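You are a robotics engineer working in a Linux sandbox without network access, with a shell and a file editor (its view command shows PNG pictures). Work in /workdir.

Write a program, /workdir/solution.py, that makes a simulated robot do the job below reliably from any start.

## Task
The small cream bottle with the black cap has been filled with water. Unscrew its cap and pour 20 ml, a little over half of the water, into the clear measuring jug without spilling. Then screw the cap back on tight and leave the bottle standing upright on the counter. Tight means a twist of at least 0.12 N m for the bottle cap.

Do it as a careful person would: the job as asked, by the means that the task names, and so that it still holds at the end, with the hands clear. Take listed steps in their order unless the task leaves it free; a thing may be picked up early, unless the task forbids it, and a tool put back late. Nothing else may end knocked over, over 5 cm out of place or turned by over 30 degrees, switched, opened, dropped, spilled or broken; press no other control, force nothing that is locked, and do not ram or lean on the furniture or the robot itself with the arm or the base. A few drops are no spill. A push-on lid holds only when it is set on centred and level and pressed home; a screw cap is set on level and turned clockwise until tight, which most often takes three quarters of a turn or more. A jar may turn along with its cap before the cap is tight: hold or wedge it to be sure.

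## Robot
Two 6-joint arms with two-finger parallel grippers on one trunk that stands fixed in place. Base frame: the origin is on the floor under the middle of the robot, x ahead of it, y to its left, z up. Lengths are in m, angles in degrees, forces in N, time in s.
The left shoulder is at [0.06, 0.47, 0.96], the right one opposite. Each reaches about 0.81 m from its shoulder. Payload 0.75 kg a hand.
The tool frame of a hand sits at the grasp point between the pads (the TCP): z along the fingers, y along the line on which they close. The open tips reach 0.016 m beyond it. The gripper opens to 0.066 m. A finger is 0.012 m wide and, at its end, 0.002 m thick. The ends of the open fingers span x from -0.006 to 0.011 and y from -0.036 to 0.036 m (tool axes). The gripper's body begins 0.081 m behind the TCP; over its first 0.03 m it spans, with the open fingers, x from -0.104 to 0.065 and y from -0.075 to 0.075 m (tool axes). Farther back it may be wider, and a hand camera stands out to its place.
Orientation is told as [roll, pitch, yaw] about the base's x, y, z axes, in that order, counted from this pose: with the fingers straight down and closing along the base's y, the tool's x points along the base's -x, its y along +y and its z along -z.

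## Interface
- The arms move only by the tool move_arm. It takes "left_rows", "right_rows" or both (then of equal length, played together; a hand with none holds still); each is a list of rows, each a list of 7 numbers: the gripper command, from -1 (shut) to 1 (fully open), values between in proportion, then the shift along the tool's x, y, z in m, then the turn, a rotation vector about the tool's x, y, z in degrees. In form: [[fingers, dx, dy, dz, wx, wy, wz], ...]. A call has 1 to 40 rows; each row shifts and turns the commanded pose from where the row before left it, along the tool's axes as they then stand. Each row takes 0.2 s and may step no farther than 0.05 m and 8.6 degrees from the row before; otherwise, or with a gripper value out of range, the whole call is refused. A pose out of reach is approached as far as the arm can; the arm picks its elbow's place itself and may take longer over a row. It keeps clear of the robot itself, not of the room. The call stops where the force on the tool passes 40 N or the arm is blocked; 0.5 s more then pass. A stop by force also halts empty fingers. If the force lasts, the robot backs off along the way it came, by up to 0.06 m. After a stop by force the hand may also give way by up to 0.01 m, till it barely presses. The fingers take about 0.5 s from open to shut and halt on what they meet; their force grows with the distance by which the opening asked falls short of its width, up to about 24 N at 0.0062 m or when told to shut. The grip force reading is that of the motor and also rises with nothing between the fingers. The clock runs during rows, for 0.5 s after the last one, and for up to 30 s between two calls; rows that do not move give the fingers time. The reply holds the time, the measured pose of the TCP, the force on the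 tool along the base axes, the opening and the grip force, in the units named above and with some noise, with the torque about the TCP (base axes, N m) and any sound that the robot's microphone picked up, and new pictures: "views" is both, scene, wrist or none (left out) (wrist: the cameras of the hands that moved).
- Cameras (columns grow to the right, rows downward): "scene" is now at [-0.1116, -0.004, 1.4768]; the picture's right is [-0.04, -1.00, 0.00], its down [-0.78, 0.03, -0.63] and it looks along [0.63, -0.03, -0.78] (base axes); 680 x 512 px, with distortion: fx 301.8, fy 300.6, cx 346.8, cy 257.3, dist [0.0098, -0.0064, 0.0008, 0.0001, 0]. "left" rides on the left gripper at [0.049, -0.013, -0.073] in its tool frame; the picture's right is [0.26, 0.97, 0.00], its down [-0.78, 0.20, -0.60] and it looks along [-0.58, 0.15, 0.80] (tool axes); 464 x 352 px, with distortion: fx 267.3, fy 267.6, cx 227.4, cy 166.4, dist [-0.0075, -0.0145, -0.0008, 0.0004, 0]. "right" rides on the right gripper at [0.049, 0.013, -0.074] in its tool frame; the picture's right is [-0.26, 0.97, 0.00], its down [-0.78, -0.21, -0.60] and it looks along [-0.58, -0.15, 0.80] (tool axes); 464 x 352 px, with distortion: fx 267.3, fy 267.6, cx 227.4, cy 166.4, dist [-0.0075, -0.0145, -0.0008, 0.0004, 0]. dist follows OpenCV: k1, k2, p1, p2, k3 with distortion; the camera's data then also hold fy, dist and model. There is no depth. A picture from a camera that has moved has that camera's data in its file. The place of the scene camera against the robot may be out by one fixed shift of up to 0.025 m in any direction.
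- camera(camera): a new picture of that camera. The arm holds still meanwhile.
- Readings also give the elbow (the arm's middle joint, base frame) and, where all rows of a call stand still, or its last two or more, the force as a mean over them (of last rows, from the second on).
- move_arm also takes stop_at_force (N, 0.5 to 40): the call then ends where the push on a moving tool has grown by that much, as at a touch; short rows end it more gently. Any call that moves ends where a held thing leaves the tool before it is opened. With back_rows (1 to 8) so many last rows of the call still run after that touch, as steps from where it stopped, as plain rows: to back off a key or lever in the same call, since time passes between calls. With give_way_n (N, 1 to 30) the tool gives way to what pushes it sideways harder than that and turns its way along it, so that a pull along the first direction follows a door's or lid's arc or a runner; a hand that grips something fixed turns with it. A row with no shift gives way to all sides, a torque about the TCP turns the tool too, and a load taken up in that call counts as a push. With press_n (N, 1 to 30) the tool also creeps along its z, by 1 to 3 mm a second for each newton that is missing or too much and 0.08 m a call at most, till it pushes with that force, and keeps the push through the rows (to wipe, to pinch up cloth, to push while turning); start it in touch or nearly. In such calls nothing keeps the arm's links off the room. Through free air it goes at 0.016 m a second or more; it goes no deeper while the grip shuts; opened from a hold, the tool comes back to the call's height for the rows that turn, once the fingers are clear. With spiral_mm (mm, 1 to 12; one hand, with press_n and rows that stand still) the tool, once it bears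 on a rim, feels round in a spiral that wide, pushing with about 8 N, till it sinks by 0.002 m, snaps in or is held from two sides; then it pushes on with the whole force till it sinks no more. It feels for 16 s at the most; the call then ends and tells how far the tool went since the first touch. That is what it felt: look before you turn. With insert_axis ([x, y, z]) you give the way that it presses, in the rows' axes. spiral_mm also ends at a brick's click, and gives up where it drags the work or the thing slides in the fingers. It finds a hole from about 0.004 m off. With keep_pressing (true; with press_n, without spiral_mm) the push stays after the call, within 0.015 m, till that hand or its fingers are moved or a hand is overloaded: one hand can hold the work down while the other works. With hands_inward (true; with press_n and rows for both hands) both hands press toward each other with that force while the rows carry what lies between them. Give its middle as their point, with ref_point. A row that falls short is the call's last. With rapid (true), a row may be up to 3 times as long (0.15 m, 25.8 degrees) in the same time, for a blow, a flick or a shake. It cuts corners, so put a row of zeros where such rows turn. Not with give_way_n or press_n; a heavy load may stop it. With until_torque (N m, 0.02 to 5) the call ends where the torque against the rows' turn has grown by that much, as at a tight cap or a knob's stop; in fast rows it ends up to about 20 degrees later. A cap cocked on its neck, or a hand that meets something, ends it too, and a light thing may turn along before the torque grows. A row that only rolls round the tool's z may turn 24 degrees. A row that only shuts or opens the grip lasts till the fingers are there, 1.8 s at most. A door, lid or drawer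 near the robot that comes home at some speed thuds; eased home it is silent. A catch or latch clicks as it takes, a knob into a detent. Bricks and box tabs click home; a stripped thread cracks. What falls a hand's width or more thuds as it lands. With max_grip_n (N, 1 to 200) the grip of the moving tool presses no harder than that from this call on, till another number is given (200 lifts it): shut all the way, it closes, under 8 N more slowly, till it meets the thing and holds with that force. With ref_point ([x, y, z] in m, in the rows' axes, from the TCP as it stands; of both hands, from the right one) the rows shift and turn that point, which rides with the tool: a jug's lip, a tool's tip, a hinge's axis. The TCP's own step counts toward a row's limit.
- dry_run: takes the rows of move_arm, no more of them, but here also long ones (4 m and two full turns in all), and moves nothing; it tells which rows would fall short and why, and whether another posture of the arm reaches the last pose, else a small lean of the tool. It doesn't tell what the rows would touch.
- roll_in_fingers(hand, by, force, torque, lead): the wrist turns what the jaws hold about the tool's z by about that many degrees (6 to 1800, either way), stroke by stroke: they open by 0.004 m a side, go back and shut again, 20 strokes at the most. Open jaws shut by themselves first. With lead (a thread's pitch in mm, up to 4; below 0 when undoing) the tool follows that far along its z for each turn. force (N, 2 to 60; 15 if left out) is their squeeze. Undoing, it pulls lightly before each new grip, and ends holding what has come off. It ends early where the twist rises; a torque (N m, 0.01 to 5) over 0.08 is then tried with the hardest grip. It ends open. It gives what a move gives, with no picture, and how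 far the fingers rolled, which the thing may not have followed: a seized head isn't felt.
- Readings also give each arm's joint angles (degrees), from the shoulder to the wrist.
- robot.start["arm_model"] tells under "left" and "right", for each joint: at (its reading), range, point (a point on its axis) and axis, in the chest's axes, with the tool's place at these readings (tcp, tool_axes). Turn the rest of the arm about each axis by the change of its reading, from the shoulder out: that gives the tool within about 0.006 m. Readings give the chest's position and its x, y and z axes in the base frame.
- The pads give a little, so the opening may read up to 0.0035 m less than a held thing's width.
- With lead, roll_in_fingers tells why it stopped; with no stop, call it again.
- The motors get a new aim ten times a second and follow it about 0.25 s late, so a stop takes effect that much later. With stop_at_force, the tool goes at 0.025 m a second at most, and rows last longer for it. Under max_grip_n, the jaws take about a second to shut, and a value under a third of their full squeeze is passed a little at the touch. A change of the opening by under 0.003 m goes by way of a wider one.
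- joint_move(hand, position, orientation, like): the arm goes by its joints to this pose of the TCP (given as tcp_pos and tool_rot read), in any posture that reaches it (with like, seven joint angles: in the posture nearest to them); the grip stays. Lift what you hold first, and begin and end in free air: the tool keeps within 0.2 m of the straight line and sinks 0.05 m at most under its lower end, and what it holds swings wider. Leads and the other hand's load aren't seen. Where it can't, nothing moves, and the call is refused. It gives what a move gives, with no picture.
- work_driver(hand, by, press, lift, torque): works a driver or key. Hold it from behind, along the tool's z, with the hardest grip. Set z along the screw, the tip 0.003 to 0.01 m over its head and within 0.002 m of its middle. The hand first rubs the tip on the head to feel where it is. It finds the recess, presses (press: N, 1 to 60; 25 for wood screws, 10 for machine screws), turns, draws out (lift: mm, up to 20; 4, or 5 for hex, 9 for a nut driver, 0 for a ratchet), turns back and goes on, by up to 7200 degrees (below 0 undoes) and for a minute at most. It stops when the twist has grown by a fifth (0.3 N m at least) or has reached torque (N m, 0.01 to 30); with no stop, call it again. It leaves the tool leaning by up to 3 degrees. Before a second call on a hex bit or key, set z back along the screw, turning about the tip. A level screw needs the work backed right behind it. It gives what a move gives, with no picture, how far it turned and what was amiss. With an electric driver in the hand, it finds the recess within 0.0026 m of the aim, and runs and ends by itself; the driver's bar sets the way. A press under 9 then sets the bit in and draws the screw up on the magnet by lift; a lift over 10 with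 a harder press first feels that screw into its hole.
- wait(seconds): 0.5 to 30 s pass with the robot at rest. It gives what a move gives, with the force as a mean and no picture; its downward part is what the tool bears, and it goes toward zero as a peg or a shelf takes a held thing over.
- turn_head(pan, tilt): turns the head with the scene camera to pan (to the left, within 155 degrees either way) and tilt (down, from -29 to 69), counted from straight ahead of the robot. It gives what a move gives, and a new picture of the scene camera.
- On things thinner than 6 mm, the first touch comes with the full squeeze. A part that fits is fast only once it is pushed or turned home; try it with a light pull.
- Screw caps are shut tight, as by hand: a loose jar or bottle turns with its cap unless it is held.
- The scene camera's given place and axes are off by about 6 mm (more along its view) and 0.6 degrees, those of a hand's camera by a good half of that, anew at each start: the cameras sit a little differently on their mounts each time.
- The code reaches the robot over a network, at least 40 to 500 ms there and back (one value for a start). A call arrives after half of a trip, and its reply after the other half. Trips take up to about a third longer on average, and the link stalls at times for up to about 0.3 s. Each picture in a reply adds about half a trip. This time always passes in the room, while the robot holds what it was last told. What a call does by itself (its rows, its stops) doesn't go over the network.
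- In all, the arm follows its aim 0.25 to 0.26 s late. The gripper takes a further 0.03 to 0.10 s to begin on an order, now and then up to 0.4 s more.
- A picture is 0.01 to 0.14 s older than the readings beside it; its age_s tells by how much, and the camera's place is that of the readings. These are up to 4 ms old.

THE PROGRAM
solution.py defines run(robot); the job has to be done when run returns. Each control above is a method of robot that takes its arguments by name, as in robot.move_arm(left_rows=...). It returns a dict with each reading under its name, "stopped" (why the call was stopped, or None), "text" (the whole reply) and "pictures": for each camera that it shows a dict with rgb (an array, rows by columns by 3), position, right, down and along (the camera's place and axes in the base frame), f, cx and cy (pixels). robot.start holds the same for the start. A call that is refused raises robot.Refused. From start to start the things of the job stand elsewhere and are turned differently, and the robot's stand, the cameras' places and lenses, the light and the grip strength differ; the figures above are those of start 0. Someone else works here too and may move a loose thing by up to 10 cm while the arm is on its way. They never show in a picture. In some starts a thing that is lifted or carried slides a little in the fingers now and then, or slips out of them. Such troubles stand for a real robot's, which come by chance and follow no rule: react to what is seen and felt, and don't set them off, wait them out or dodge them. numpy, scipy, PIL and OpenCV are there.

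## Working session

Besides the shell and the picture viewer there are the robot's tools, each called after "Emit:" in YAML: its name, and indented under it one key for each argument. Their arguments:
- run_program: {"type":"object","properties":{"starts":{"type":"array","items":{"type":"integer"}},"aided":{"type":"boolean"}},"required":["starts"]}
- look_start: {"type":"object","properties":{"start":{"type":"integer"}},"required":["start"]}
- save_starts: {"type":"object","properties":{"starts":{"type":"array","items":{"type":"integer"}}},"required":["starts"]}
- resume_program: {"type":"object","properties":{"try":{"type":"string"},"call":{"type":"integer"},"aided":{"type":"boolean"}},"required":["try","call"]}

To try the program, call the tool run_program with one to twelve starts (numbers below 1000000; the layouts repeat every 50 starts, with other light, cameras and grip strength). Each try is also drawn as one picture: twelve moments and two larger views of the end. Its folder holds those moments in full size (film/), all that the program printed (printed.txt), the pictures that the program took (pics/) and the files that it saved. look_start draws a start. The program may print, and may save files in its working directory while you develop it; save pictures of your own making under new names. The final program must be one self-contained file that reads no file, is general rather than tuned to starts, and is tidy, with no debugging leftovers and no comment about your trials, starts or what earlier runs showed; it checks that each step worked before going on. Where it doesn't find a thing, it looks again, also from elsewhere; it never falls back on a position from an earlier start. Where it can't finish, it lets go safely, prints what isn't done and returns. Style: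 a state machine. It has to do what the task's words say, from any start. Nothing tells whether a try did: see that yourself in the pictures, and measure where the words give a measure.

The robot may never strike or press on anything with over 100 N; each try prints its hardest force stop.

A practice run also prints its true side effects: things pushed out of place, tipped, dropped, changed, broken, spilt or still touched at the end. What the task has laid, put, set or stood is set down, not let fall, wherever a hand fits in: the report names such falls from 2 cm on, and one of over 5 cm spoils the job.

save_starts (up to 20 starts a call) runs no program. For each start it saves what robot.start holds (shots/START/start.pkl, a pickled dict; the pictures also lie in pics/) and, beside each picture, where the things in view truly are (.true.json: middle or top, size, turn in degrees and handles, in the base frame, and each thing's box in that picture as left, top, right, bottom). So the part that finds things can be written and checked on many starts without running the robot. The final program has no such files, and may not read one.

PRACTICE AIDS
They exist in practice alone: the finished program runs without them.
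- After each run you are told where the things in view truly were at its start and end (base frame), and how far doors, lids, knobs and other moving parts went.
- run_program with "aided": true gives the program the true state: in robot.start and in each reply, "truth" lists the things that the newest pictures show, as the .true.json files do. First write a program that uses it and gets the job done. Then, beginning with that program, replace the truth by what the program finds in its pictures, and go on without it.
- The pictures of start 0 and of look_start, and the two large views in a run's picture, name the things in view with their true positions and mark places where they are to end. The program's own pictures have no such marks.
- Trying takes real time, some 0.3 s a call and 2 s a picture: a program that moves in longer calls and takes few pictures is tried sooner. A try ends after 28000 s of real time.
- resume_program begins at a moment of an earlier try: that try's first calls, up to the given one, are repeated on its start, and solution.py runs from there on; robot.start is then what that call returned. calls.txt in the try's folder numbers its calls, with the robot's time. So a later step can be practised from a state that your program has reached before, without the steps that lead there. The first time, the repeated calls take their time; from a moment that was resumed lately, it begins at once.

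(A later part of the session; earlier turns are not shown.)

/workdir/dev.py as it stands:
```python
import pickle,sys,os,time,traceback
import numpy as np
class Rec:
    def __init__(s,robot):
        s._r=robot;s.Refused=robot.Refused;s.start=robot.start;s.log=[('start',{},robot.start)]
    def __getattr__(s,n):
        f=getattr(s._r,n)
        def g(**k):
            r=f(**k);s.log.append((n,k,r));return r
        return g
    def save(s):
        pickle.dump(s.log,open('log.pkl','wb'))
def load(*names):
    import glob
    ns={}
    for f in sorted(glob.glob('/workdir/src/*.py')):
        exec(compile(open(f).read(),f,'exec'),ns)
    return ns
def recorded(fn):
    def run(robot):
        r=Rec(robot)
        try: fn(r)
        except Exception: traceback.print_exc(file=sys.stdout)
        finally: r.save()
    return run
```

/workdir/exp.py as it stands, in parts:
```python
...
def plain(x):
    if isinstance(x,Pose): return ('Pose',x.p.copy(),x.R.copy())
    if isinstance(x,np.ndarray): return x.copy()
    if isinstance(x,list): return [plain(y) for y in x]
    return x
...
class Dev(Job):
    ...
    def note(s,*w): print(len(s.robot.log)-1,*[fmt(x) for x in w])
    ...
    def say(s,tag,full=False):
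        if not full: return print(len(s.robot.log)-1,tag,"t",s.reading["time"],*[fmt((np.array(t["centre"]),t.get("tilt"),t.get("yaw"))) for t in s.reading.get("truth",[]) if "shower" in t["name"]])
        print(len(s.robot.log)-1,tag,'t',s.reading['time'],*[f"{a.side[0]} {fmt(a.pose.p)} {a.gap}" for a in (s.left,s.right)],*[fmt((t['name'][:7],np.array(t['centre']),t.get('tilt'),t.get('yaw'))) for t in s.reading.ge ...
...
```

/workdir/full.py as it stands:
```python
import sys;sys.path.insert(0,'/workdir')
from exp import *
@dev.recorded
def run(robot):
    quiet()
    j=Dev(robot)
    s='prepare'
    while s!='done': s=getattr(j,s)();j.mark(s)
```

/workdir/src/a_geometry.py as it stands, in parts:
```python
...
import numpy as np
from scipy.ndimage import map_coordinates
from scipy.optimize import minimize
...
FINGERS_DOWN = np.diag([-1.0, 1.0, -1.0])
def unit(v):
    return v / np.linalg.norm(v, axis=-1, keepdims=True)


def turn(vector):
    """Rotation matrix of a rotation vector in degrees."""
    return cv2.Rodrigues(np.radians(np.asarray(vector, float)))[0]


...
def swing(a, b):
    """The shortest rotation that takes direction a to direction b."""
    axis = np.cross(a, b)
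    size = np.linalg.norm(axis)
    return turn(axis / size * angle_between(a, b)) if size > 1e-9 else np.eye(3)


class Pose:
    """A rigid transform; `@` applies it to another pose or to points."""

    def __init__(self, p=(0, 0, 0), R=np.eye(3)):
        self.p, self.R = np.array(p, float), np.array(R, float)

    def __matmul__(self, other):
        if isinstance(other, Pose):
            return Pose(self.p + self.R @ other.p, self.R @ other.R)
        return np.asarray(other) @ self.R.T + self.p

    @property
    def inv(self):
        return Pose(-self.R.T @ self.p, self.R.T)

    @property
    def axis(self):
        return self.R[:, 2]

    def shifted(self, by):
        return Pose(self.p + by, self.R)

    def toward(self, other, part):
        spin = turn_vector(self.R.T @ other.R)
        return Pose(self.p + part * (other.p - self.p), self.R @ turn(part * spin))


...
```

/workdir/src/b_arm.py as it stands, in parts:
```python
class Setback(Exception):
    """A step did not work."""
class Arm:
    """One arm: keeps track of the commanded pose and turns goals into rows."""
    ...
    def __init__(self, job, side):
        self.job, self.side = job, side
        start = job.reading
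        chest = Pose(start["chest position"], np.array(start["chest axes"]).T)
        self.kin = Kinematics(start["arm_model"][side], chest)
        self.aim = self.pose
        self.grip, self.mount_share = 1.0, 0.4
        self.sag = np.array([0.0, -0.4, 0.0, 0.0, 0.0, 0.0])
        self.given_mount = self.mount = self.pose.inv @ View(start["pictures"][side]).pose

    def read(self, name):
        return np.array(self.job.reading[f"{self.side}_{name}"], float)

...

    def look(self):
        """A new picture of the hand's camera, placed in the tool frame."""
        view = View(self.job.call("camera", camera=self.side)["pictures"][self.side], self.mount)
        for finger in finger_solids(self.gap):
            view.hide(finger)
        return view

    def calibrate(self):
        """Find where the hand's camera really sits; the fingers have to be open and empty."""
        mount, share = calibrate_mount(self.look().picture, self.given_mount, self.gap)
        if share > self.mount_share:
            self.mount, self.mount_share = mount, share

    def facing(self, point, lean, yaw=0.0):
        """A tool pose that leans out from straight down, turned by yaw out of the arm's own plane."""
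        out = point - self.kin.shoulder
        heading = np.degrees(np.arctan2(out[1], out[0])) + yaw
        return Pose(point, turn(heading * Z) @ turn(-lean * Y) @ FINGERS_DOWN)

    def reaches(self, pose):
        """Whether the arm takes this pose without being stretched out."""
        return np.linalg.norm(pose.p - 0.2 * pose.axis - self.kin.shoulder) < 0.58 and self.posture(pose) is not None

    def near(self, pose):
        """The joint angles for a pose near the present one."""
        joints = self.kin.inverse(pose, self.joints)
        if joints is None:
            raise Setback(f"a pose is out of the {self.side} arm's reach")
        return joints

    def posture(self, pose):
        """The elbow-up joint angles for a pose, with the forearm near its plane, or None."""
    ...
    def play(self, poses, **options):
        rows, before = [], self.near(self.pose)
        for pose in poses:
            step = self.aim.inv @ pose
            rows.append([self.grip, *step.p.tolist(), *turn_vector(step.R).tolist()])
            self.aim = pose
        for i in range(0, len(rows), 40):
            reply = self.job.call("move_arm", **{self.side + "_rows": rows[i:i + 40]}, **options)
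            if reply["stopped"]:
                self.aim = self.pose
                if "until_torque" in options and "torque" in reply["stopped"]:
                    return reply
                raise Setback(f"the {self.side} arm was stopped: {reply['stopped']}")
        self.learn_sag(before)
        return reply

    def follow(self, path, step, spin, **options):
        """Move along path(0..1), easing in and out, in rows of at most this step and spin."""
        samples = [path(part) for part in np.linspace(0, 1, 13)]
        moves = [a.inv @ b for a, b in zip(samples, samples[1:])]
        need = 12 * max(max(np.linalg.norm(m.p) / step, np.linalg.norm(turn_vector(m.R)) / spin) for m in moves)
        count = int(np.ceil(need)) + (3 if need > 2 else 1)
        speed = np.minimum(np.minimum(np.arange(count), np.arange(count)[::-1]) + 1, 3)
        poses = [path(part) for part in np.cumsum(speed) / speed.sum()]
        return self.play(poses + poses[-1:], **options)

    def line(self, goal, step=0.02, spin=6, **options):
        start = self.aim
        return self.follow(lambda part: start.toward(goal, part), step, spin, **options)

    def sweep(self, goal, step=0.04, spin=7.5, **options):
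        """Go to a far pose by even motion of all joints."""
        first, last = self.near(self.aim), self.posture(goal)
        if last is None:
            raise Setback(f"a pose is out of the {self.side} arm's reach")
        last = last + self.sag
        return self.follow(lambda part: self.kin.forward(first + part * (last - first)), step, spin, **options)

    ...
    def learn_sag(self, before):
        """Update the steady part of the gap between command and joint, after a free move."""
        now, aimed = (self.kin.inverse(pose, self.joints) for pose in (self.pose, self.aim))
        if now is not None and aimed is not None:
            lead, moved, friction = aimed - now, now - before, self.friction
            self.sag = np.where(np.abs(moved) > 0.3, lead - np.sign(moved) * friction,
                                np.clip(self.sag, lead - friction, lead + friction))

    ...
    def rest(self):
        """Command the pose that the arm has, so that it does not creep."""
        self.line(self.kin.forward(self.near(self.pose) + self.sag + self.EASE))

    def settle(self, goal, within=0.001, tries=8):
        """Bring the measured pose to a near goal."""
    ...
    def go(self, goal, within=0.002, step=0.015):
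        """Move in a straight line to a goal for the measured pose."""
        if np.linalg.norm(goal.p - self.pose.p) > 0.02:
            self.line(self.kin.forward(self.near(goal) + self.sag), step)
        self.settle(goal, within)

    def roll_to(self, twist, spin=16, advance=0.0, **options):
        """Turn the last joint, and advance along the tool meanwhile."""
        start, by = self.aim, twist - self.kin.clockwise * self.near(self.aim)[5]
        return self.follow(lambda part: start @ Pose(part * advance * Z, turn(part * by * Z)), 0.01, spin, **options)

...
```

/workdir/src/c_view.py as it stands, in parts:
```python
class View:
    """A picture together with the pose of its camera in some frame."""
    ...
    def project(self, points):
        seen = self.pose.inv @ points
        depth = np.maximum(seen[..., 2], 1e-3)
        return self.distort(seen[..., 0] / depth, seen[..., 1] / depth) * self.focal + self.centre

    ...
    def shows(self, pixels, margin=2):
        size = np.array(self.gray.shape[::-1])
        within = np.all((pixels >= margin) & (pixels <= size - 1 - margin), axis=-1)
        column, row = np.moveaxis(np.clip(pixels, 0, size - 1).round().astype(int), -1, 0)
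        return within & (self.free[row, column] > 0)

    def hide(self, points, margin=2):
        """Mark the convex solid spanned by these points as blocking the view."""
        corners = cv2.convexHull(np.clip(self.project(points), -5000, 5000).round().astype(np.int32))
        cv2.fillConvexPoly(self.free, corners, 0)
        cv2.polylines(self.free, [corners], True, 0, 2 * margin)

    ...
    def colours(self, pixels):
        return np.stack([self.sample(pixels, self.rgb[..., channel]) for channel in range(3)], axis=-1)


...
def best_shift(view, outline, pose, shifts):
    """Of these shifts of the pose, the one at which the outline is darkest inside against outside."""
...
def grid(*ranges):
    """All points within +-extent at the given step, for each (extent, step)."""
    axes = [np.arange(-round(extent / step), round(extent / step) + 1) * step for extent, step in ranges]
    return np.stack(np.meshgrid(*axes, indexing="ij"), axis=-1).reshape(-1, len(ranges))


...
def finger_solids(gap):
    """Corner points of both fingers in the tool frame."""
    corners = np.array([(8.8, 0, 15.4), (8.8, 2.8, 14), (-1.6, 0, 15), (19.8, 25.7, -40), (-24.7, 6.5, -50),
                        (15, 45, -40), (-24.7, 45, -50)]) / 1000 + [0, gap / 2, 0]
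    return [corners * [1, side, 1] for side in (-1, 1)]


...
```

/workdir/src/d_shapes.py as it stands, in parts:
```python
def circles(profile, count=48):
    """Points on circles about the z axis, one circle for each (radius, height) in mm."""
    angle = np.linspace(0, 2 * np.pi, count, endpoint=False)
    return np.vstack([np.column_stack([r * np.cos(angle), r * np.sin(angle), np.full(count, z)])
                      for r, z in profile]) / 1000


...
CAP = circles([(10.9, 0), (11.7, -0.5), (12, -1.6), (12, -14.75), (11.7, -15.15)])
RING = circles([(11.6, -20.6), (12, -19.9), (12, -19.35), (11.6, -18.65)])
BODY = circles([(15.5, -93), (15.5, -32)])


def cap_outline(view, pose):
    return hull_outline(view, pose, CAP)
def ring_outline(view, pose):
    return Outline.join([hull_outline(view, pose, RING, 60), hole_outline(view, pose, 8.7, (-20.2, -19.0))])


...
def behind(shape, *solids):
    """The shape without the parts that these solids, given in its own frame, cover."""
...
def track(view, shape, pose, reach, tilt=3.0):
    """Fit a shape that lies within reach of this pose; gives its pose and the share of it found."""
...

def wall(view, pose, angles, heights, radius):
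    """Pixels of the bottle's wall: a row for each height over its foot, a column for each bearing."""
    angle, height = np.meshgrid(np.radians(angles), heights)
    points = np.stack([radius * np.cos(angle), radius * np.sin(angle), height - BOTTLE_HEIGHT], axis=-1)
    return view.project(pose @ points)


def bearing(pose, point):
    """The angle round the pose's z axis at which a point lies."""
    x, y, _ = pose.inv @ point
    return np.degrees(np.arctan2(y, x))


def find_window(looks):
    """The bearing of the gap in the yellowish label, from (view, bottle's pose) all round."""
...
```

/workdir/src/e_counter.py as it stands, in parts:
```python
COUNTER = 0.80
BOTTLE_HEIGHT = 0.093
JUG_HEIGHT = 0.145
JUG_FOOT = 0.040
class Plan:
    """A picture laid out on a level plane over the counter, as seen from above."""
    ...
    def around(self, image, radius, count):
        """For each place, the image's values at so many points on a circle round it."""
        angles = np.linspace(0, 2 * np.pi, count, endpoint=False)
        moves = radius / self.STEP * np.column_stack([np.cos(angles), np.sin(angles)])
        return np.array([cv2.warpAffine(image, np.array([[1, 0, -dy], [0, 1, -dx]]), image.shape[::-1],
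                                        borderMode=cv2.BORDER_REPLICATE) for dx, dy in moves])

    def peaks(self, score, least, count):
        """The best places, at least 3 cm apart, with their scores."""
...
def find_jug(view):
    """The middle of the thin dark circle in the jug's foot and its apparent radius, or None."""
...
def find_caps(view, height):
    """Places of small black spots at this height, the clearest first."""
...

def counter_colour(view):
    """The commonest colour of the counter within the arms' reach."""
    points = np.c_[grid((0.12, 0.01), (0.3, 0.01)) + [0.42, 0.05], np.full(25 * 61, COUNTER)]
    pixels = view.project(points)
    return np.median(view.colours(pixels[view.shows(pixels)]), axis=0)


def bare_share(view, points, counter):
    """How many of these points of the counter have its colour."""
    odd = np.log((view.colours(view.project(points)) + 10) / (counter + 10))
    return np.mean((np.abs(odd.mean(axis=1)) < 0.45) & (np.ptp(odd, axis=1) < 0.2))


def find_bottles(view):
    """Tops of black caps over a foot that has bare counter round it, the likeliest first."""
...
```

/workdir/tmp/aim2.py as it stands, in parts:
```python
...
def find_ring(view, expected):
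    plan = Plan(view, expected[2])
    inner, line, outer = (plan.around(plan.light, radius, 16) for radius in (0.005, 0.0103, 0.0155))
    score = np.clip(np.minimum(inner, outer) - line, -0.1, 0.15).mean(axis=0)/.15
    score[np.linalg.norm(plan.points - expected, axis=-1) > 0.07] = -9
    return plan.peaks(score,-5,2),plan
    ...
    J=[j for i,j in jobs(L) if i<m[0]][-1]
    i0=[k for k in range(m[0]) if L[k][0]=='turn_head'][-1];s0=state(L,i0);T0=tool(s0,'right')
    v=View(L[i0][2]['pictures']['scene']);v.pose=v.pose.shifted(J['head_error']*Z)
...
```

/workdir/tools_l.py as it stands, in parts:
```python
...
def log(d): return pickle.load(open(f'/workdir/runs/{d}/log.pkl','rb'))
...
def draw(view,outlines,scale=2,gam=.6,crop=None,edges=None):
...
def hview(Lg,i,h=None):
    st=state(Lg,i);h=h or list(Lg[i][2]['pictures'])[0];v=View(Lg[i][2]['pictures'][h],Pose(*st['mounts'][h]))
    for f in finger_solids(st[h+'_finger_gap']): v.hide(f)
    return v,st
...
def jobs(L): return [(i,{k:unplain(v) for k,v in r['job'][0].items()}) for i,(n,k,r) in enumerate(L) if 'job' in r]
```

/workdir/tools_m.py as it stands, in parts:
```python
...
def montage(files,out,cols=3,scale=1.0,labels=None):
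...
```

```bash
cd /workdir && cp -r src tmp/src_v1 && python - <<'EOF'
import re
def sub(f,a,b):
    s=open(f).read();assert s.count(a)==1,(f,a,s.count(a));open(f,'w').write(s.replace(a,b))
sub('src/a_geometry.py','from scipy.ndimage import map_coordinates','from scipy.ndimage import gaussian_filter1d, map_coordinates')
A='src/b_arm.py'
sub(A,'''    def look(self):''','''    @property
    def holds(self):
        return self.grip == -1 and self.gap > 0.012

    def look(self):''')
sub(A,'''                raise Setback(f"the {self.side} arm was stopped: {reply['stopped']}")
        self.learn_sag(before)
        return reply
''','''                raise Setback(f"the {self.side} arm was stopped: {reply['stopped']}")
            if "out of reach" in reply["text"]:
                self.jump(self.pose)
                raise Setback(f"the {self.side} arm fell short of its goal")
        self.learn_sag(before)
        return reply

    def jump(self, goal):
        """Go to a pose by the robot's own joint move, which can pass the wrist's straight position."""
        joints = self.posture(goal)
        if joints is None:
            raise Setback(f"a pose is out of the {self.side} arm's reach")
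        angles = Rotation.from_matrix(goal.R @ FINGERS_DOWN).as_euler("xyz", degrees=True)
        reply = self.job.call("joint_move", hand=self.side, position=goal.p.tolist(), orientation=angles.tolist(),
                              like=np.insert(joints, 2, 0).tolist())
        self.aim = self.pose if reply["stopped"] else goal
        if reply["stopped"]:
            raise Setback(f"the {self.side} arm was stopped: {reply['stopped']}")
''')
D='src/d_shapes.py'
sub(D,'''def wall(view, pose, angles, heights, radius):
    """Pixels of the bottle's wall: a row for each height over its foot, a column for each bearing."""
    angle, height = np.meshgrid(np.radians(angles), heights)
''','''def wall(view, pose, angles, heights, radius, slope=0.0):
    """Pixels of the bottle's wall: a row for each height over its foot, a column for each bearing."""
    angle, height = np.meshgrid(np.radians(angles), heights)
    height = height + slope * radius * np.sin(angle - angle.mean())
''')
open(D,'a').write('''

def water_solid(level):
    return circles([(1000 * BORE, -90), (1000 * BORE, 1000 * (level - BOTTLE_HEIGHT) + 1)])


def find_level(view, pose):
    """The water's height over the bottle's foot, and how clearly it shows.

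    The surface meets the wall in a straight bright line, with the water brighter and bluer than the air.
    """
    angles, heights = bearing(pose, view.pose.p) + np.linspace(-42, 42, 25), np.arange(0.0675, 0.009, -0.0002)
    strips = np.log(10 + np.array([view.colours(wall(view, pose, angles, heights, BORE, slope))
                                   for slope in np.linspace(-0.16, 0.16, 17)]))
    light, blue = strips.mean(axis=-1), strips[..., 2] - strips[..., :2].mean(axis=-1)
    line = -np.roll(gaussian_filter1d(light, 2.5, axis=1, order=2), -3, axis=1)
    marks = 5 * gaussian_filter1d(light, 2, axis=1, order=1) + 15 * (gaussian_filter1d(blue, 4, axis=1, order=1) + line)
    score = np.sort(marks, axis=2)[:, 20:-20, 3:11].mean(axis=2).max(axis=0)
    return heights[20 + score.argmax()], score.max()


def ring_drop(view, cap):
    """How far the neck's ring lies under the place that it has when this cap is shut."""
    view.hide(cap @ CAP, 1)
    drops = np.arange(-0.002, 0.016, 0.0004)
    ring, _ = best_shift(view, ring_outline(view, cap), cap, -drops[:, None] * cap.axis)
    return (cap.p - ring.p) @ cap.axis
''')
sub(D,'''BODY = circles([(15.5, -93), (15.5, -32)])
''','''BODY = circles([(15.5, -93), (15.5, -32)])
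BOTTLE_HEIGHT = 0.093
BORE = 0.0142
''')
E='src/e_counter.py'
sub(E,'BOTTLE_HEIGHT = 0.093\n','')
sub(E,'''def counter_colour(view):''','''def find_ring(view, near):
    """The middle of the open bottle's dark ring, at the height of this point and near it, or None."""
    plan = Plan(view, near[2])
    inner, line, outer = (plan.around(plan.light, radius, 16) for radius in (0.005, 0.0103, 0.0155))
    score = np.clip(np.minimum(inner, outer) - line, -0.1, 0.15).mean(axis=0) / 0.15
    found = plan.peaks(score * (np.linalg.norm(plan.points - near, axis=-1) < 0.075), 0.8, 1)
    return found[0][0] if found else None


def counter_colour(view):''')
EOF
cat > src/g_job.py <<'EOF'


WANTED_ML = 20.0
ML_PER_M = 1e6 * np.pi * BORE ** 2
ML_PER_DEGREE = 1.65
FIRST_TILT = 79.0
TIGHT_TWIST = 0.27
STROKE = 165
HAND_OVER = np.array([0.285, 0.185, 1.125])
SIDE_BY_SIDE = 50
BODY_GRIP = np.array([0, 0, -0.053])
POUR_HEIGHT = 1.045
HEAD_POSES = [(0, 50), (-25, 52), (20, 52), (-10, 64), (0, 38), (-45, 45), (40, 45)]


class Job:
    def __init__(self, robot):
        self.robot, self.reading = robot, dict(robot.start)
        self.left, self.right = Arm(self, "left"), Arm(self, "right")
        self.jug = self.bottle = self.style = self.full_view = None
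        self.head_error, self.hand_error = 0.0, np.zeros(3)
        self.stage, self.poured, self.tilt, self.level = "shut", 0.0, None, 0.062
        self.tries = {}

    def call(self, name, **arguments):
        try:
            reply = getattr(self.robot, name)(**arguments)
        except self.robot.Refused as refusal:
            raise Setback(f"{name} was refused: {refusal}") from refusal
        self.reading.update(reply)
        return reply

    def scene(self, pan, tilt):
        view = View(self.call("turn_head", pan=pan, tilt=tilt)["pictures"]["scene"])
        view.pose = view.pose.shifted(self.head_error * Z)
        return view

    def park_left(self):
        self.left.sweep(self.left.facing(self.left.kin.shoulder + [0.22, 0, 0.19], 0))

    def right_parking(self):
        return self.right.facing(self.right.kin.shoulder + [0.42, 0, 0.17], 88)

    def locate_jug(self, head_poses=HEAD_POSES):
        """Look for the jug; the known size of its foot also tells the head camera's true height."""
        for pan, tilt in head_poses:
            view = self.scene(pan, tilt)
            found = find_jug(view)
            if found:
                foot = view.pose.p + (found[0] - view.pose.p) * JUG_FOOT / found[1]
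                self.head_error += COUNTER - foot[2]
                self.jug = np.r_[foot[:2], COUNTER]
                self.note("jug", self.jug, self.head_error)
                return True
        self.note("no jug")
        return False

    def cap_grasp(self, cap, lean, yaw):
        """The left tool's pose for gripping a cap that stands at this pose."""
        plain = self.left.facing(cap @ [0, 0, -0.0075], lean, yaw)
        return Pose(plain.p, swing(Z, cap.axis) @ plain.R) @ Pose([0, 0, -0.009])

    def choose_style(self, cap):
        """The lean and yaw that reach the cap with least ado, and keep the fingers off the jug."""
        fingers = np.vstack([*finger_solids(0.05), [(0.065, 0, -0.081), (0.03, 0.075, -0.081), (0.03, -0.075, -0.081)]])
        styles = []
        for lean in (0, 20, 30, 40, 50):
            for yaw in (0, -20, 20, -40, 40, -60, 60)[:5 if lean else 7]:
                points = self.cap_grasp(cap, lean, yaw) @ fingers
                low = points[points[:, 2] < COUNTER + JUG_HEIGHT + 0.02]
                room = np.linalg.norm((low - self.jug)[:, :2], axis=1).min()
                styles.append((lean + abs(yaw) / 5 + 1500 * max(0, 0.135 - room), lean, yaw))
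        for _, lean, yaw in sorted(styles):
            grasp = self.cap_grasp(cap, lean, yaw)
            if self.left.reaches(grasp) and self.left.reaches(grasp.shifted(0.06 * Z)):
                return lean, yaw
        raise Setback("the bottle is out of reach")

    def high_over(self, grasp):
        """A pose of the left hand from which the bottle clears the jug, as near over the grasp as can be."""
        inward = unit((self.left.kin.shoulder - grasp.p) * [1, 1, 0])
        for pull in np.arange(0, 0.2, 0.02):
            pose = grasp.shifted(0.18 * Z + pull * inward)
            if self.left.reaches(pose):
                break
        return pose

    def see_cap(self, cap, reach, least=0.55):
        """Where the left camera sees the shut cap, given where it should be."""
        view, tool = self.left.look(), self.left.pose
        pose, share = track(view, head_outline, tool.inv @ cap, reach)
        self.note("cap", pose, share)
        if share < least:
            raise Setback("the cap is not where it should be")
        return tool @ pose

    def see_held_cap(self, least=0.3):
        """Note where the cap lies in the left fingers, in which it may slide."""
        tool = self.left.pose
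        self.cap_in_hand = tool.inv @ self.see_cap(tool @ self.cap_in_hand, 0.004, least)

    def close_in(self, cap, style, backs, level=False):
        """Bring the open left fingers round the cap, looking at each step; gives the cap's pose."""
        for back in backs:
            self.left.go(self.cap_grasp(cap if level else Pose(cap.p), *style) @ Pose([0, 0, -back]), 0.001 + back / 25)
            cap = self.see_cap(Pose(cap.p), 0.006 + back / 10)
        self.cap_in_hand = self.left.pose.inv @ cap
        return cap

    def grip(self, arm, width):
        arm.fingers(0)
        self.note("gap", arm.gap)
        if not width - 0.006 < arm.gap < width + 0.002:
            arm.fingers(0.05)
            raise Setback(f"the {arm.side} hand missed its grip")

    def let_go(self, arm, back):
        arm.rest()
        arm.fingers(0.05 if arm is self.left else 0.066)
        arm.line(arm.aim @ Pose([0, 0, -back]), 0.012)

    def prepare(self):
        for arm in (self.left, self.right):
            arm.jump(arm.facing(arm.kin.shoulder + [0.22, 0, 0.19], 0))
            arm.calibrate()
        self.right.jump(self.right_parking())
        self.right.calibrate()
        return "survey"

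    def survey(self):
        if not self.locate_jug():
            raise Setback("the jug was not found")
        for pan, tilt in HEAD_POSES:
            found = find_bottles(self.scene(pan, tilt))
            if found and found[0][1] > 0.5:
                self.bottle = Pose(found[0][0])
                self.note("bottle", *found[0])
                return "pick_up"
        raise Setback("the bottle was not found")

    def pick_up(self):
        hand = self.left
        hand.sweep(self.cap_grasp(self.bottle, *self.choose_style(self.bottle)) @ Pose([0.05, 0, -0.11]))
        view = hand.look()
        view.pose = hand.pose @ hand.mount
        fits = [track(view, head_outline, Pose(top), 0.02) for top, _ in find_caps(view, self.bottle.p[2])[:4]
                if np.linalg.norm(top - self.bottle.p) < 0.16]
        self.note("fits", fits)
        cap, share = max(fits, key=lambda fit: fit[1], default=(None, 0))
        if share < 0.7:
            raise Setback("the bottle is no longer where it was")
        self.locate_jug(HEAD_POSES[:1])
        self.style = self.choose_style(Pose(cap.p))
        self.note("style", self.style)
        hand.fingers(0.05)
        self.bottle = self.close_in(Pose(cap.p), self.style, (0.07, 0.03, 0))
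        self.grip(hand, 0.024)
        hand.line(hand.aim.shifted(0.05 * Z), 0.01)
        self.see_held_cap(0.55)
        hand.sweep(self.high_over(self.cap_grasp(Pose(self.bottle.p), *self.style)), 0.025)
        return "carry"

    def carry(self):
        goal = self.cap_grasp(Pose(HAND_OVER), self.style[0], -SIDE_BY_SIDE)
        self.left.sweep(goal, 0.025)
        self.left.settle(goal, 0.003)
        self.see_held_cap()
        return "hand_over"

    def hand_over(self):
        left, right = self.left, self.right
        offset = np.zeros(3)

        def bottle():
            return (left.pose @ self.cap_in_hand).shifted(offset)

        def body_grasp(back):
            return right.facing(bottle() @ BODY_GRIP, 90) @ Pose([0, 0, -back])

        shape = behind(shut_outline, BODY, *(self.cap_in_hand.inv @ finger for finger in finger_solids(left.gap)))
        right.sweep(body_grasp(0.12))
        for back, reach in ((0.12, 0.04), (0.085, 0.005), (0.05, 0.003)):
            right.go(body_grasp(back), 0.003)
            pose, share = track(right.look(), shape, right.pose.inv @ bottle(), reach, 1.5)
            if share > 0.55:
                offset = offset + (right.pose @ pose).p - bottle().p
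            elif back == 0.12:
                raise Setback("the right camera does not see the cap")
            self.note("side", offset * 1000, share)
        upright = self.style[0] == 0
        if upright:
            looks = []
            for twist in (135, 45, -45, -135):
                left.roll_to(twist)
                looks.append((right.look(), right.pose.inv @ bottle()))
            view, pose = looks[-1]
            window = find_window(looks)
            twist = (left.twist + window - bearing(pose, view.pose.p) + 180) % 360 - 180
            self.note("window", window, twist)
            left.roll_to(np.clip(twist, -170, 170))
        right.go(body_grasp(0), 0.0015, 0.01)
        self.bottle_in_hand = Pose((right.pose.inv @ bottle()).p, swing(Z, -X))
        self.grip(right, 0.031)
        self.cap = left.pose @ self.cap_in_hand
        self.let_go(left, 0.035)
        return "unscrew" if upright else "regrip"

    def regrip(self):
        """Take the cap from straight above, so that the left hand can turn the bottle."""
        self.style = (0, -SIDE_BY_SIDE)
        self.left.sweep(self.cap_grasp(Pose(self.cap.p), *self.style) @ Pose([0, 0, -0.04]), 0.02)
        self.close_in(Pose(self.cap.p), self.style, (0.04, 0.02, 0))
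        self.grip(self.left, 0.024)
        self.let_go(self.right, 0.12)
        self.see_held_cap()
        return "hand_over"

    def centre_on_cap(self, backs):
        self.left.roll_to(0)
        self.cap = self.close_in(Pose(self.cap.p), (0, 0), backs, level=True)

    def cap_lift(self):
        """How far the held cap is over the place that it has when shut."""
        view = self.left.look()
        cap, share = track(view, cap_outline, self.cap_in_hand, 0.002, 1.0)
        lift = ring_drop(view, cap)
        self.note("lift", lift * 1000, cap, share)
        return lift

    def unscrew(self):
        left = self.left
        self.centre_on_cap((0.03, 0.015, 0, 0))
        self.seat = left.pose
        left.roll_to(STROKE)
        self.grip(left, 0.024)
        self.cap_lift()  # dev
        left.roll_to(-STROKE, 10, -0.009)
        self.cap_lift()
        self.stage = "open"
        left.line(left.aim @ Pose([0, 0, -0.015]), 0.004)
        left.line(left.aim @ Pose([0, 0, -0.025]), 0.01)
        left.roll_to(0)
        self.cap = self.see_neck(self.cap, 0.012)
        self.see_bottle()
        self.held_at = self.right.pose @ self.bottle_in_hand
        self.hold = self.right.pose
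        return "go_to_jug"

    def see_bottle(self):
        """Note where the open bottle lies in the right fingers, in which it may slide, and read its level."""
        view = self.right.look()
        for reach in (0.012, 0.002):
            shape = behind(ring_outline, water_solid(self.level))
            self.bottle_in_hand, share = track(view, shape, Pose(self.bottle_in_hand.p, swing(Z, -X)), reach, 3)
            self.level, clearness = find_level(view, self.bottle_in_hand)
        self.note("level", self.level * 1000, clearness, self.bottle_in_hand, share, self.right.gap)
        return view

    def pouring_pose(self):
        """The right tool's pose, still upright, from which the tipped mouth comes over the jug's middle."""
        mouth = np.r_[(self.jug - self.hand_error)[:2], POUR_HEIGHT]
        tipped = turn(-90 * Z) @ self.bottle_in_hand.p * [0, 1, 1]
        for yaw in (0, 20, -20, 40, -40):
            pose = self.right.facing(mouth, 90, yaw)
            for _ in range(3):
                pose = self.right.facing(mouth - pose.R @ tipped, 90, yaw)
            if self.right.reaches(pose) and self.right.posture(pose)[2] < 168:
                return pose
        raise Setback("the jug is out of reach")

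    def go_to_jug(self):
        """Bring the bottle over the jug, and see in one picture how the two lie to each other."""
        left, right = self.left, self.right
        left.sweep(left.facing(HAND_OVER + [-0.03, 0.2, 0.04], 0), 0.025)
        self.locate_jug(HEAD_POSES[:2])
        for aside in ((0, 0, 0.02), (0.03, 0.1, 0.02), (0, 0, 0.12), (0.03, -0.1, 0.02)):
            pose = right.facing(self.pouring_pose().p + aside, 90)
            if right.reaches(pose):
                right.sweep(pose, 0.025)
                self.locate_jug(HEAD_POSES[:2])
                ring = right.pose @ self.bottle_in_hand @ RING.mean(axis=0)
                seen = find_ring(self.scene(*HEAD_POSES[1]), ring)
                if seen is not None:
                    self.hand_error = seen - ring
                    self.note("hand error", self.hand_error * 1000)
                    break
        return "pour"

    def measure_poured(self):
        """The water that has left the bottle in ml, from the fall of its level."""
        view = self.see_bottle()
        self.full_view = self.full_view or view
        pose, _ = track(self.full_view, behind(ring_outline, water_solid(0.062)), self.bottle_in_hand, 0.02, 0.1)
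        full, _ = find_level(self.full_view, pose)
        self.poured = ML_PER_M * (full - self.level)
        self.note("poured", self.poured, full * 1000, pose)

    def pour(self):
        """Tip the bottle a little farther each time; in between it stands upright and its level is read."""
        right = self.right
        self.locate_jug(HEAD_POSES[:2])
        right.go(self.pouring_pose(), 0.003)
        self.measure_poured()
        missing = WANTED_ML - self.poured
        if missing < 0.9:
            return "come_back"
        self.tilt = FIRST_TILT if self.tilt is None else self.tilt + min(6.0, 0.9 * missing / ML_PER_DEGREE)
        if self.tilt > 105:
            raise Setback("the water does not run")
        right.roll_to(-65, 6)
        right.roll_to(-self.tilt, 1.5)
        self.call("wait", seconds=5)
        self.scene(-20, 45)  # dev
        self.say(f"tilt {self.tilt:.1f}")
        right.roll_to(0, 5)
        self.call("wait", seconds=1.5)
        return "pour"

    def see_neck(self, neck, reach):
        """Where the left camera sees the open bottle, as the pose that its cap has when shut."""
        view, tool = self.left.look(), self.left.pose
        if (self.cap_in_hand.inv @ tool.inv @ neck).p[2] < -0.015:
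            self.cap_in_hand, share = track(view, cap_outline, self.cap_in_hand, reach / 3, 1.0)
            self.note("own", self.cap_in_hand, share)
        view.hide(self.cap_in_hand @ CAP)
        pose, share = track(view, ring_outline, tool.inv @ neck, reach, 0.3)
        self.note("neck", self.cap_in_hand.inv @ pose, share)
        if share < 0.4:
            raise Setback("the bottle's neck is not where it should be")
        return tool @ pose

    def come_back(self):
        left, right = self.left, self.right
        right.sweep(self.hold, 0.025)
        self.see_bottle()
        right.go(Pose(self.held_at.p - self.hold.R @ self.bottle_in_hand.p, self.hold.R), 0.001)
        left.sweep(self.seat @ Pose([0, 0, -0.05]), 0.025)
        return "set_cap_on"

    def set_cap_on(self):
        left, neck = self.left, self.cap

        def over(lift):
            return Pose(neck @ [0, 0, lift] - self.seat.R @ self.cap_in_hand.p, self.seat.R)

        for lift, reach in ((0.045, 0.018), (0.03, 0.006), (0.018, 0.002), (0.018, 0.002), (0.01, 0.002)):
            left.go(over(lift), 0.0007)
            neck = self.see_neck(Pose(neck.p, self.cap.R), reach)
        left.settle(over(0.001), 0.002, 2)
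        self.cap = self.see_neck(neck, 0.002)
        return "screw_on"

    def screw_on(self):
        left = self.left
        self.cap_lift()  # dev
        left.roll_to(STROKE, 8, 0.004, until_torque=0.15)
        self.note("turned", left.twist)
        self.cap_lift()
        self.stage = "loose"
        left.fingers(0.05)
        return "tighten"

    def twist_after(self, by):
        """Roll the left hand on clockwise; gives the twist that it then exerts."""
        self.left.roll_to(self.left.twist + by, 4)
        return -self.left.read("torque") @ self.left.pose.axis

    def tighten(self):
        left = self.left
        self.centre_on_cap((0, 0))
        left.roll_to(-STROKE)
        free = np.mean([self.twist_after(3) for _ in range(6)])
        self.grip(left, 0.024)
        felt = [0, 0]
        while left.twist < STROKE and np.mean(felt[-3:]) < TIGHT_TWIST:
            felt.append(self.twist_after(10 if np.mean(felt[-2:]) < 0.08 else 3) - free)
        self.note("turned", left.twist, free, np.array(felt))
        self.cap_lift()
        self.stage = "tight"
        return "take_back"

    def take_back(self):
        left, right = self.left, self.right
        left.rest()
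        self.let_go(right, 0.12)
        right.sweep(self.right_parking())
        left.roll_to(0)
        self.see_held_cap(0.5)
        return "put_down"

    def choose_spot(self):
        """A bare place on the counter, clear of the jug, as near as can be to where the bottle stood."""
        self.locate_jug(HEAD_POSES[:2])
        view, spots = self.scene(*HEAD_POSES[0]), []
        counter = counter_colour(view)
        for foot in np.c_[grid((0.12, 0.015), (0.16, 0.02)) + [0.39, 0.18], np.full(17 * 17, COUNTER)]:
            bare = bare_share(view, foot + circles([(10, 0), (30, 0), (50, 0)], 16), counter)
            crowded = max(0, 0.2 - np.linalg.norm(foot - self.jug))
            spots.append((np.linalg.norm((foot - self.bottle.p)[:2]) + (1 - bare) + 5 * crowded, *foot))
        for _, *foot in sorted(spots):
            if self.left.reaches(self.cap_grasp(Pose(foot + (BOTTLE_HEIGHT + 0.08) * Z), 0, 0)):
                return np.array(foot)

    def lower(self, grasp):
        """Lower what the left hand holds till the counter bears it, at about this pose of the tool."""
        hand = self.left
        hand.sweep(self.high_over(grasp), 0.025)
        hand.sweep(grasp.shifted(0.07 * Z), 0.02)
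        hand.go(grasp.shifted(0.045 * Z), 0.003, 0.01)
        hand.line(hand.aim.shifted(-0.02 * Z), 0.005)
        heights = [np.inf, hand.pose.p[2]]
        for _ in range(16):
            hand.line(hand.aim.shifted(-0.004 * Z), 0.002)
            heights.append(hand.pose.p[2])
            if heights[-3] - heights[-1] < 0.0025:
                self.note("down", (hand.pose.p - grasp.p) * 1000, np.diff(heights[1:]) * 1000)
                return
        raise Setback("the counter was not felt")

    def put_down(self):
        hand = self.left
        top = self.choose_spot() + BOTTLE_HEIGHT * Z
        grasp = self.cap_grasp(Pose(top), 0, 0)
        self.note("spot", top)
        self.lower(grasp)
        hand.look()  # dev
        self.say("touch")
        cap = hand.pose @ self.cap_in_hand
        self.let_go(hand, 0.05)
        self.see_cap(Pose(cap.p), 0.012)
        hand.sweep(self.high_over(grasp))
        self.park_left()
        self.scene(0, 50)
        return "done"
EOF
python - <<'EOF'
s=open('/workdir/exp.py').read()
s=s.replace("""return x
def unplain""","""return x
def unplain""")
open('/workdir/exp.py','w').write(s)
EOF
cp full.py solution.py
```

```text
(no output)
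```

Emit:
run_program:
  starts: [13,7,3,12]
  aided: true

```text
start 13: the program ran to its end; ended at 396 s after 238 calls; force stops 0; side effects: none; picture: runs/021_start13/film.png
truly, at the start (base frame, m): shower gel bottle middle [0.273, 0.272, 0.845], turned 98.0 degrees; measuring jug middle [0.384, -0.207, 0.872], turned 105.0 degrees; bottle cap middle [0.273, 0.272, 0.886], turned 98.0 degrees
truly, at the end (base frame, m): shower gel bottle middle [0.279, 0.281, 0.845], turned 113.0 degrees; measuring jug middle [0.384, -0.207, 0.872], turned 105.0 degrees; bottle cap middle [0.279, 0.281, 0.886], turned 4.0 degrees; cleaning cloth middle [0.636, -0.245, 0.818]; round tray middle [0.642, -0.245, 0.815], turned -90.0 degrees

start 7: the program ran to its end; ended at 427 s after 246 calls; force stops 0; side effects: none; picture: runs/021_start7/film.png
truly, at the start (base frame, m): shower gel bottle middle [0.363, 0.174, 0.845], turned 95.0 degrees; measuring jug middle [0.285, -0.038, 0.872], turned 127.0 degrees; bottle cap middle [0.363, 0.174, 0.886], turned 95.0 degrees
truly, at the end (base frame, m): shower gel bottle middle [0.355, 0.178, 0.845], turned 95.0 degrees; measuring jug middle [0.285, -0.038, 0.872], turned 127.0 degrees; bottle cap middle [0.355, 0.178, 0.886], turned -16.0 degrees

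start 3: the program ran to its end; ended at 450 s after 241 calls; force stops 0; side effects: none; picture: runs/021_start3/film.png
truly, at the start (base frame, m): shower gel bottle middle [0.477, 0.129, 0.845], turned -114.0 degrees; measuring jug middle [0.36, -0.007, 0.872], turned 134.0 degrees; bottle cap middle [0.477, 0.129, 0.886], turned -114.0 degrees
truly, at the end (base frame, m): shower gel bottle middle [0.487, 0.163, 0.845], turned 130.0 degrees; measuring jug middle [0.36, -0.007, 0.872], turned 134.0 degrees; cleaning cloth middle [0.686, -0.245, 0.818]
truly, parts that move: basin stopper slides from 0 (shut) to 13 (open) mm: 13 at the start, 13 to 13 on the way, 13 at the end

start 12: the program ran to its end; ended at 492 s after 297 calls; force stops 0; side effects: none; picture: runs/021_start12/film.png
truly, at the start (base frame, m): shower gel bottle middle [0.433, 0.075, 0.845], turned -89.0 degrees; measuring jug middle [0.287, -0.108, 0.872], turned -37.0 degrees; bottle cap middle [0.433, 0.075, 0.886], turned -89.0 degrees
truly, at the end (base frame, m): shower gel bottle middle [0.389, 0.08, 0.845], turned 102.0 degrees; measuring jug middle [0.287, -0.108, 0.872], turned -37.0 degrees; cleaning cloth middle [0.636, -0.295, 0.818]; round tray middle [0.642, -0.295, 0.815], turned -90.0 degrees
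truly, parts that move: basin stopper slides from 0 (shut) to 13 (open) mm: 13 at the start, 13 to 13 on the way, 13 at the end
```

```bash
cd /workdir && for s in 13 7 3 12; do echo "--- $s"; grep -E "lift|level|poured|tilt|hand error|turned|down|WORDS|STOP|Error|no jug" runs/021_start$s/out.txt | cut -c1-230; done
```

```text
--- 13
78 lift -2 [2.9 -0.9 -6.4][0.016 -0.001 -1.000] 0.8039
80 lift -2 [1.0 -0.4 5.8][0.010 0.001 -1.000] 0.4364
85 level 60.1 0.2606 [-51.4 -0.1 -1.6][-1.000 0.006 0.005] 0.8696 0.0271
88 no jug
91 hand error [-23.6 -2.8 0.0]
95 level 60.5 0.3905 [-51.7 -0.1 -1.9][-1.000 0.008 -0.016] 0.7826 0.0271
95 poured 0 60.5 [-51.4 -0.1 -2.1][-1.000 0.008 -0.016]
99 tilt 79.0 t 169.0 ([0.410 -0.263 1.049] 82 61)
104 level 44.5 0.2847 [-51.8 -0.2 -2.9][-0.998 0.005 -0.057] 0.87 0.0271
104 poured 10.52 61.1 [-52.2 -0.2 -2.5][-0.998 0.005 -0.057]
108 tilt 84.2 t 194.9 ([0.411 -0.264 1.049] 87 43)
113 level 29.5 0.5633 [-51.9 -0.2 -2.9][-0.998 0.006 -0.057] 0.88 0.0269
113 poured 20.02 61.1 [-52.3 -0.2 -2.5][-0.998 0.006 -0.057]
115 level 27.5 0.4914 [-53.3 -0.7 -1.3][-0.999 -0.002 -0.035] 0.82 0.0269
158 lift -2 [-0.1 0.1 3.4][0.019 0.014 -1.000] 0.4727
159 turned 164.2
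160 lift -2 [0.860 -0.534 -0.971][0.016 0.013 -1.000] 0.434
205 turned -41.5 0.02328 [0.000 0.000 0.108 0.015 0.030 0.053 0.074 0.025 0.085 0.015 0.113 0.172 0.232 0.222 0.231 0.220 0.233 0.245 0.264 0.252 0.274 0.218 0.365]
206 lift 15.6 [3.5 -0.9 -4.7][0.016 -0.001 -1.000] 0.75
213 == put_down t 349.9 ([0.290 0.180 1.078] 3 106)
230 down [4.8 -3.5 -0.6] [-4.5 -4.6 -3.4 -3.7 -4.3 -4.3 -3.2 -1.9 -0.2]
--- 7
79 lift 9.6 [2.9 -0.6 -3.5][0.002 0.005 -1.000] 0.8431
81 lift 14.8 [-0.969 0.230 1.116][-0.005 0.000 -1.000] 0.463
86 level 59.7 0.2791 [-51.9 0.5 -5.0][-0.999 0.033 0.020] 0.8478 0.026
94 hand error [26.3 -10.4 0.0]
99 level 59.5 0.4836 [-53.3 -0.7 -4.3][-1.000 -0.006 0.009] 0.6522 0.026
99 poured -0.1267 59.3 [-56.0 -1.2 -2.3][-1.000 -0.006 0.009]
103 tilt 79.0 t 169.2 ([0.337 -0.077 1.045] 72 73)
108 level 59.3 0.4543 [-54.9 -1.2 -3.1][-1.000 -0.009 0.009] 0.5652 0.026
108 poured 0 59.3 [-56.1 -1.3 -2.2][-1.000 -0.009 0.009]
112 tilt 85.0 t 195.0 ([0.337 -0.078 1.043] 78 67)
117 level 50.7 0.4203 [-52.1 -0.2 -3.9][-0.999 0.023 0.049] 0.6471 0.0259
117 poured 5.321 59.1 [-51.3 0.3 -4.6][-0.999 0.023 0.049]
121 tilt 91.0 t 221.5 ([0.339 -0.079 1.042] 84 59)
127 level 36.3 0.2672 [-51.1 -0.3 -5.5][-1.000 0.001 0.025] 0.74 0.0259
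127 poured 14.7 59.5 [-51.6 -0.2 -5.1][-1.000 0.001 0.025]
131 tilt 93.9 t 250.6 ([0.332 -0.077 1.042] 87 56)
137 level 27.9 0.4394 [-50.9 -0.3 -5.8][-1.000 -0.002 0.020] 0.76 0.0259
137 poured 20.02 59.5 [-51.7 -0.3 -5.1][-1.000 -0.002 0.020]
139 level 28.3 0.4603 [-50.4 -0.1 -6.4][-1.000 0.006 0.011] 0.83 0.0259
171 lift -1.6 [3.4 -1.1 -2.0][-0.011 0.002 -1.000] 0.5294
172 turned 164.4
173 lift -2 [1.859 -0.879 2.112][-0.008 0.005 -1.000] 0.6296
211 turned -38.7 0.05403 [0.000 0.000 0.061 0.040 0.029 0.040 0.051 0.042 0.045 -0.046 0.053 0.155 0.216 0.141 0.151 0.237 0.170 0.229 0.215 0.285 0.364]
212 lift -1.6 [3.2 -0.3 -2.8][-0.013 0.014 -1.000] 0.7755
219 == put_down t 378.3 ([0.269 0.193 1.084] 7 84)
238 down [4.3 -3.1 -3.2] [-4.1 -4.3 -4.2 -3.3 -5.2 -3.8 -2.9 -3.9 -3.5 -0.1 0.0]
--- 3
82 lift -2 [2.311 -0.294 -2.773][0.021 0.007 -1.000] 0.8269
84 lift 14.8 [-1.337 0.106 1.669][0.012 -0.007 -1.000] 0.6207
89 level 60.5 0.3063 [-47.7 -0.8 -4.4][-1.000 -0.006 -0.028] 0.9 0.0273
94 hand error [3.8 22.8 0.0]
99 level 60.3 0.3521 [-48.4 -0.5 -3.6][-1.000 0.009 -0.021] 0.8 0.0276
99 poured 0 60.3 [-48.2 -0.5 -3.7][-1.000 0.009 -0.021]
103 tilt 79.0 t 190.3 ([0.399 -0.044 1.046] 80 126)
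108 level 51.9 0.3932 [-49.3 -0.8 -5.1][-0.994 -0.003 -0.105] 0.86 0.0273
108 poured 6.081 61.5 [-49.6 -0.9 -4.8][-0.994 -0.003 -0.105]
112 tilt 85.0 t 217.5 ([0.398 -0.044 1.045] 86 105)
118 level 30.5 0.4938 [-48.3 -0.9 -5.9][-0.998 -0.040 -0.046] 0.59 0.0273
118 poured 19 60.5 [-48.7 -1.7 -4.0][-0.998 -0.040 -0.046]
122 tilt 85.5 t 246.6 ([0.401 -0.043 1.047] 87 95)
128 level 30.3 0.5709 [-48.2 -0.8 -6.0][-0.998 -0.041 -0.047] 0.56 0.0273
128 poured 19.13 60.5 [-48.7 -1.7 -4.0][-0.998 -0.040 -0.047]
130 level 30.9 0.6915 [-50.7 -0.9 -3.5][-0.997 -0.004 -0.083] 0.76 0.0273
165 lift -2 [-0.2 -0.1 6.9][0.015 -0.002 -1.000] 0.5
166 turned 164.7
167 lift -2 [3.1 -0.4 -3.7][0.017 0.003 -1.000] 0.8
207 turned -41.8 0.02356 [0.000 0.000 0.075 0.019 0.012 0.030 0.017 -0.002 0.054 0.048 0.077 0.251 0.239 0.229 0.209 0.299 0.234 0.464]
208 lift -2 [2.4 -0.4 -3.5][0.017 -0.004 -1.000] 0.8077
215 == put_down t 396.8 ([0.289 0.187 1.070] 6 116)
233 down [2.400 -0.100 -0.000] [-3.9 -4.3 -3.8 -3.5 -3.2 -5.5 -2.4 -5.3 -1.6 -0.2]
--- 12
120 lift -2 [2.0 -0.6 -3.8][0.006 0.016 -1.000] 0.92
122 lift -2 [1.3 -0.2 8.6][0.001 0.012 -1.000] 0.4828
127 level 59.5 0.276 [-52.5 0.3 -4.8][-1.000 0.023 0.019] 0.9091 0.0261
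135 hand error [16.2 -7.6 0.0]
140 level 59.5 0.194 [-53.0 0.2 -4.4][-0.999 0.027 0.017] 0.7273 0.0261
140 poured 0.1267 59.7 [-52.4 0.3 -4.8][-0.999 0.027 0.017]
144 tilt 79.0 t 231.2 ([0.313 -0.129 1.050] 76 84)
149 level 57.3 0.1137 [-52.7 0.5 -4.5][-0.999 0.035 0.023] 0.72 0.0261
149 poured 1.394 59.5 [-52.4 0.4 -4.7][-0.999 0.035 0.023]
153 tilt 85.0 t 256.8 ([0.313 -0.129 1.047] 81 72)
160 level 46.9 0.6259 [-52.0 0.1 -5.8][-1.000 0.006 -0.009] 0.7527 0.026
160 poured 8.362 60.1 [-52.4 -0.2 -5.5][-1.000 0.006 -0.009]
164 tilt 91.0 t 286.1 ([0.310 -0.128 1.045] 88 57)
170 level 26.1 0.5813 [-52.0 0.1 -5.9][-1.000 0.007 -0.010] 0.77 0.026
170 poured 21.54 60.1 [-52.4 -0.2 -5.5][-1.000 0.007 -0.010]
172 level 25.9 0.5718 [-52.1 0.0 -5.8][-1.000 -0.000 -0.008] 0.86 0.026
221 lift -2 [2.4 -1.2 -4.4][-0.002 -0.013 -1.000] 0.5
222 turned 164.4
223 lift -2 [2.8 -0.9 -4.7][0.005 -0.009 -1.000] 0.7959
262 turned -41.9 0.07705 [0.000 0.000 -0.034 0.012 0.019 -0.058 0.071 0.022 -0.071 0.011 0.080 0.159 0.193 0.232 0.196 0.157 0.211 0.199 0.412]
263 lift 1.2 [1.197 0.132 2.035][-0.009 -0.007 -1.000] 0.7407
270 == put_down t 440.6 ([0.280 0.190 1.080] 3 98)
289 down [2.2 -3.4 0.2] [-2.7 -4.6 -4.3 -4.4 -2.6 -4.8 -3.0 -4.4 -2.2 -0.5 0.1]
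```

```bash
cd /workdir && cat > tmp/cl.py <<'EOF'
from tools_l import *
ims=[];lab=[]
for d,ids in (('021_start13',(78,80,158,160,206)),('021_start7',(79,81,171,173,212)),('021_start12',(120,122,221,223,263))):
    L=log(d)
    for i in ids:
        v,st=hview(L,i,'left');J=[j for k,j in jobs(L) if k<=i+8][-1];c=J['cap_in_hand']
        px=v.project(c.p)
        ims.append(draw(v,[],3,.6,(px[0]-60,px[1]-70,120,130)));lab.append(f'{d[9:]}:{i}')
montage(ims,'tmp/a.png',5,1,lab)
EOF
./py tmp/cl.py
```

```text
(no output)
```

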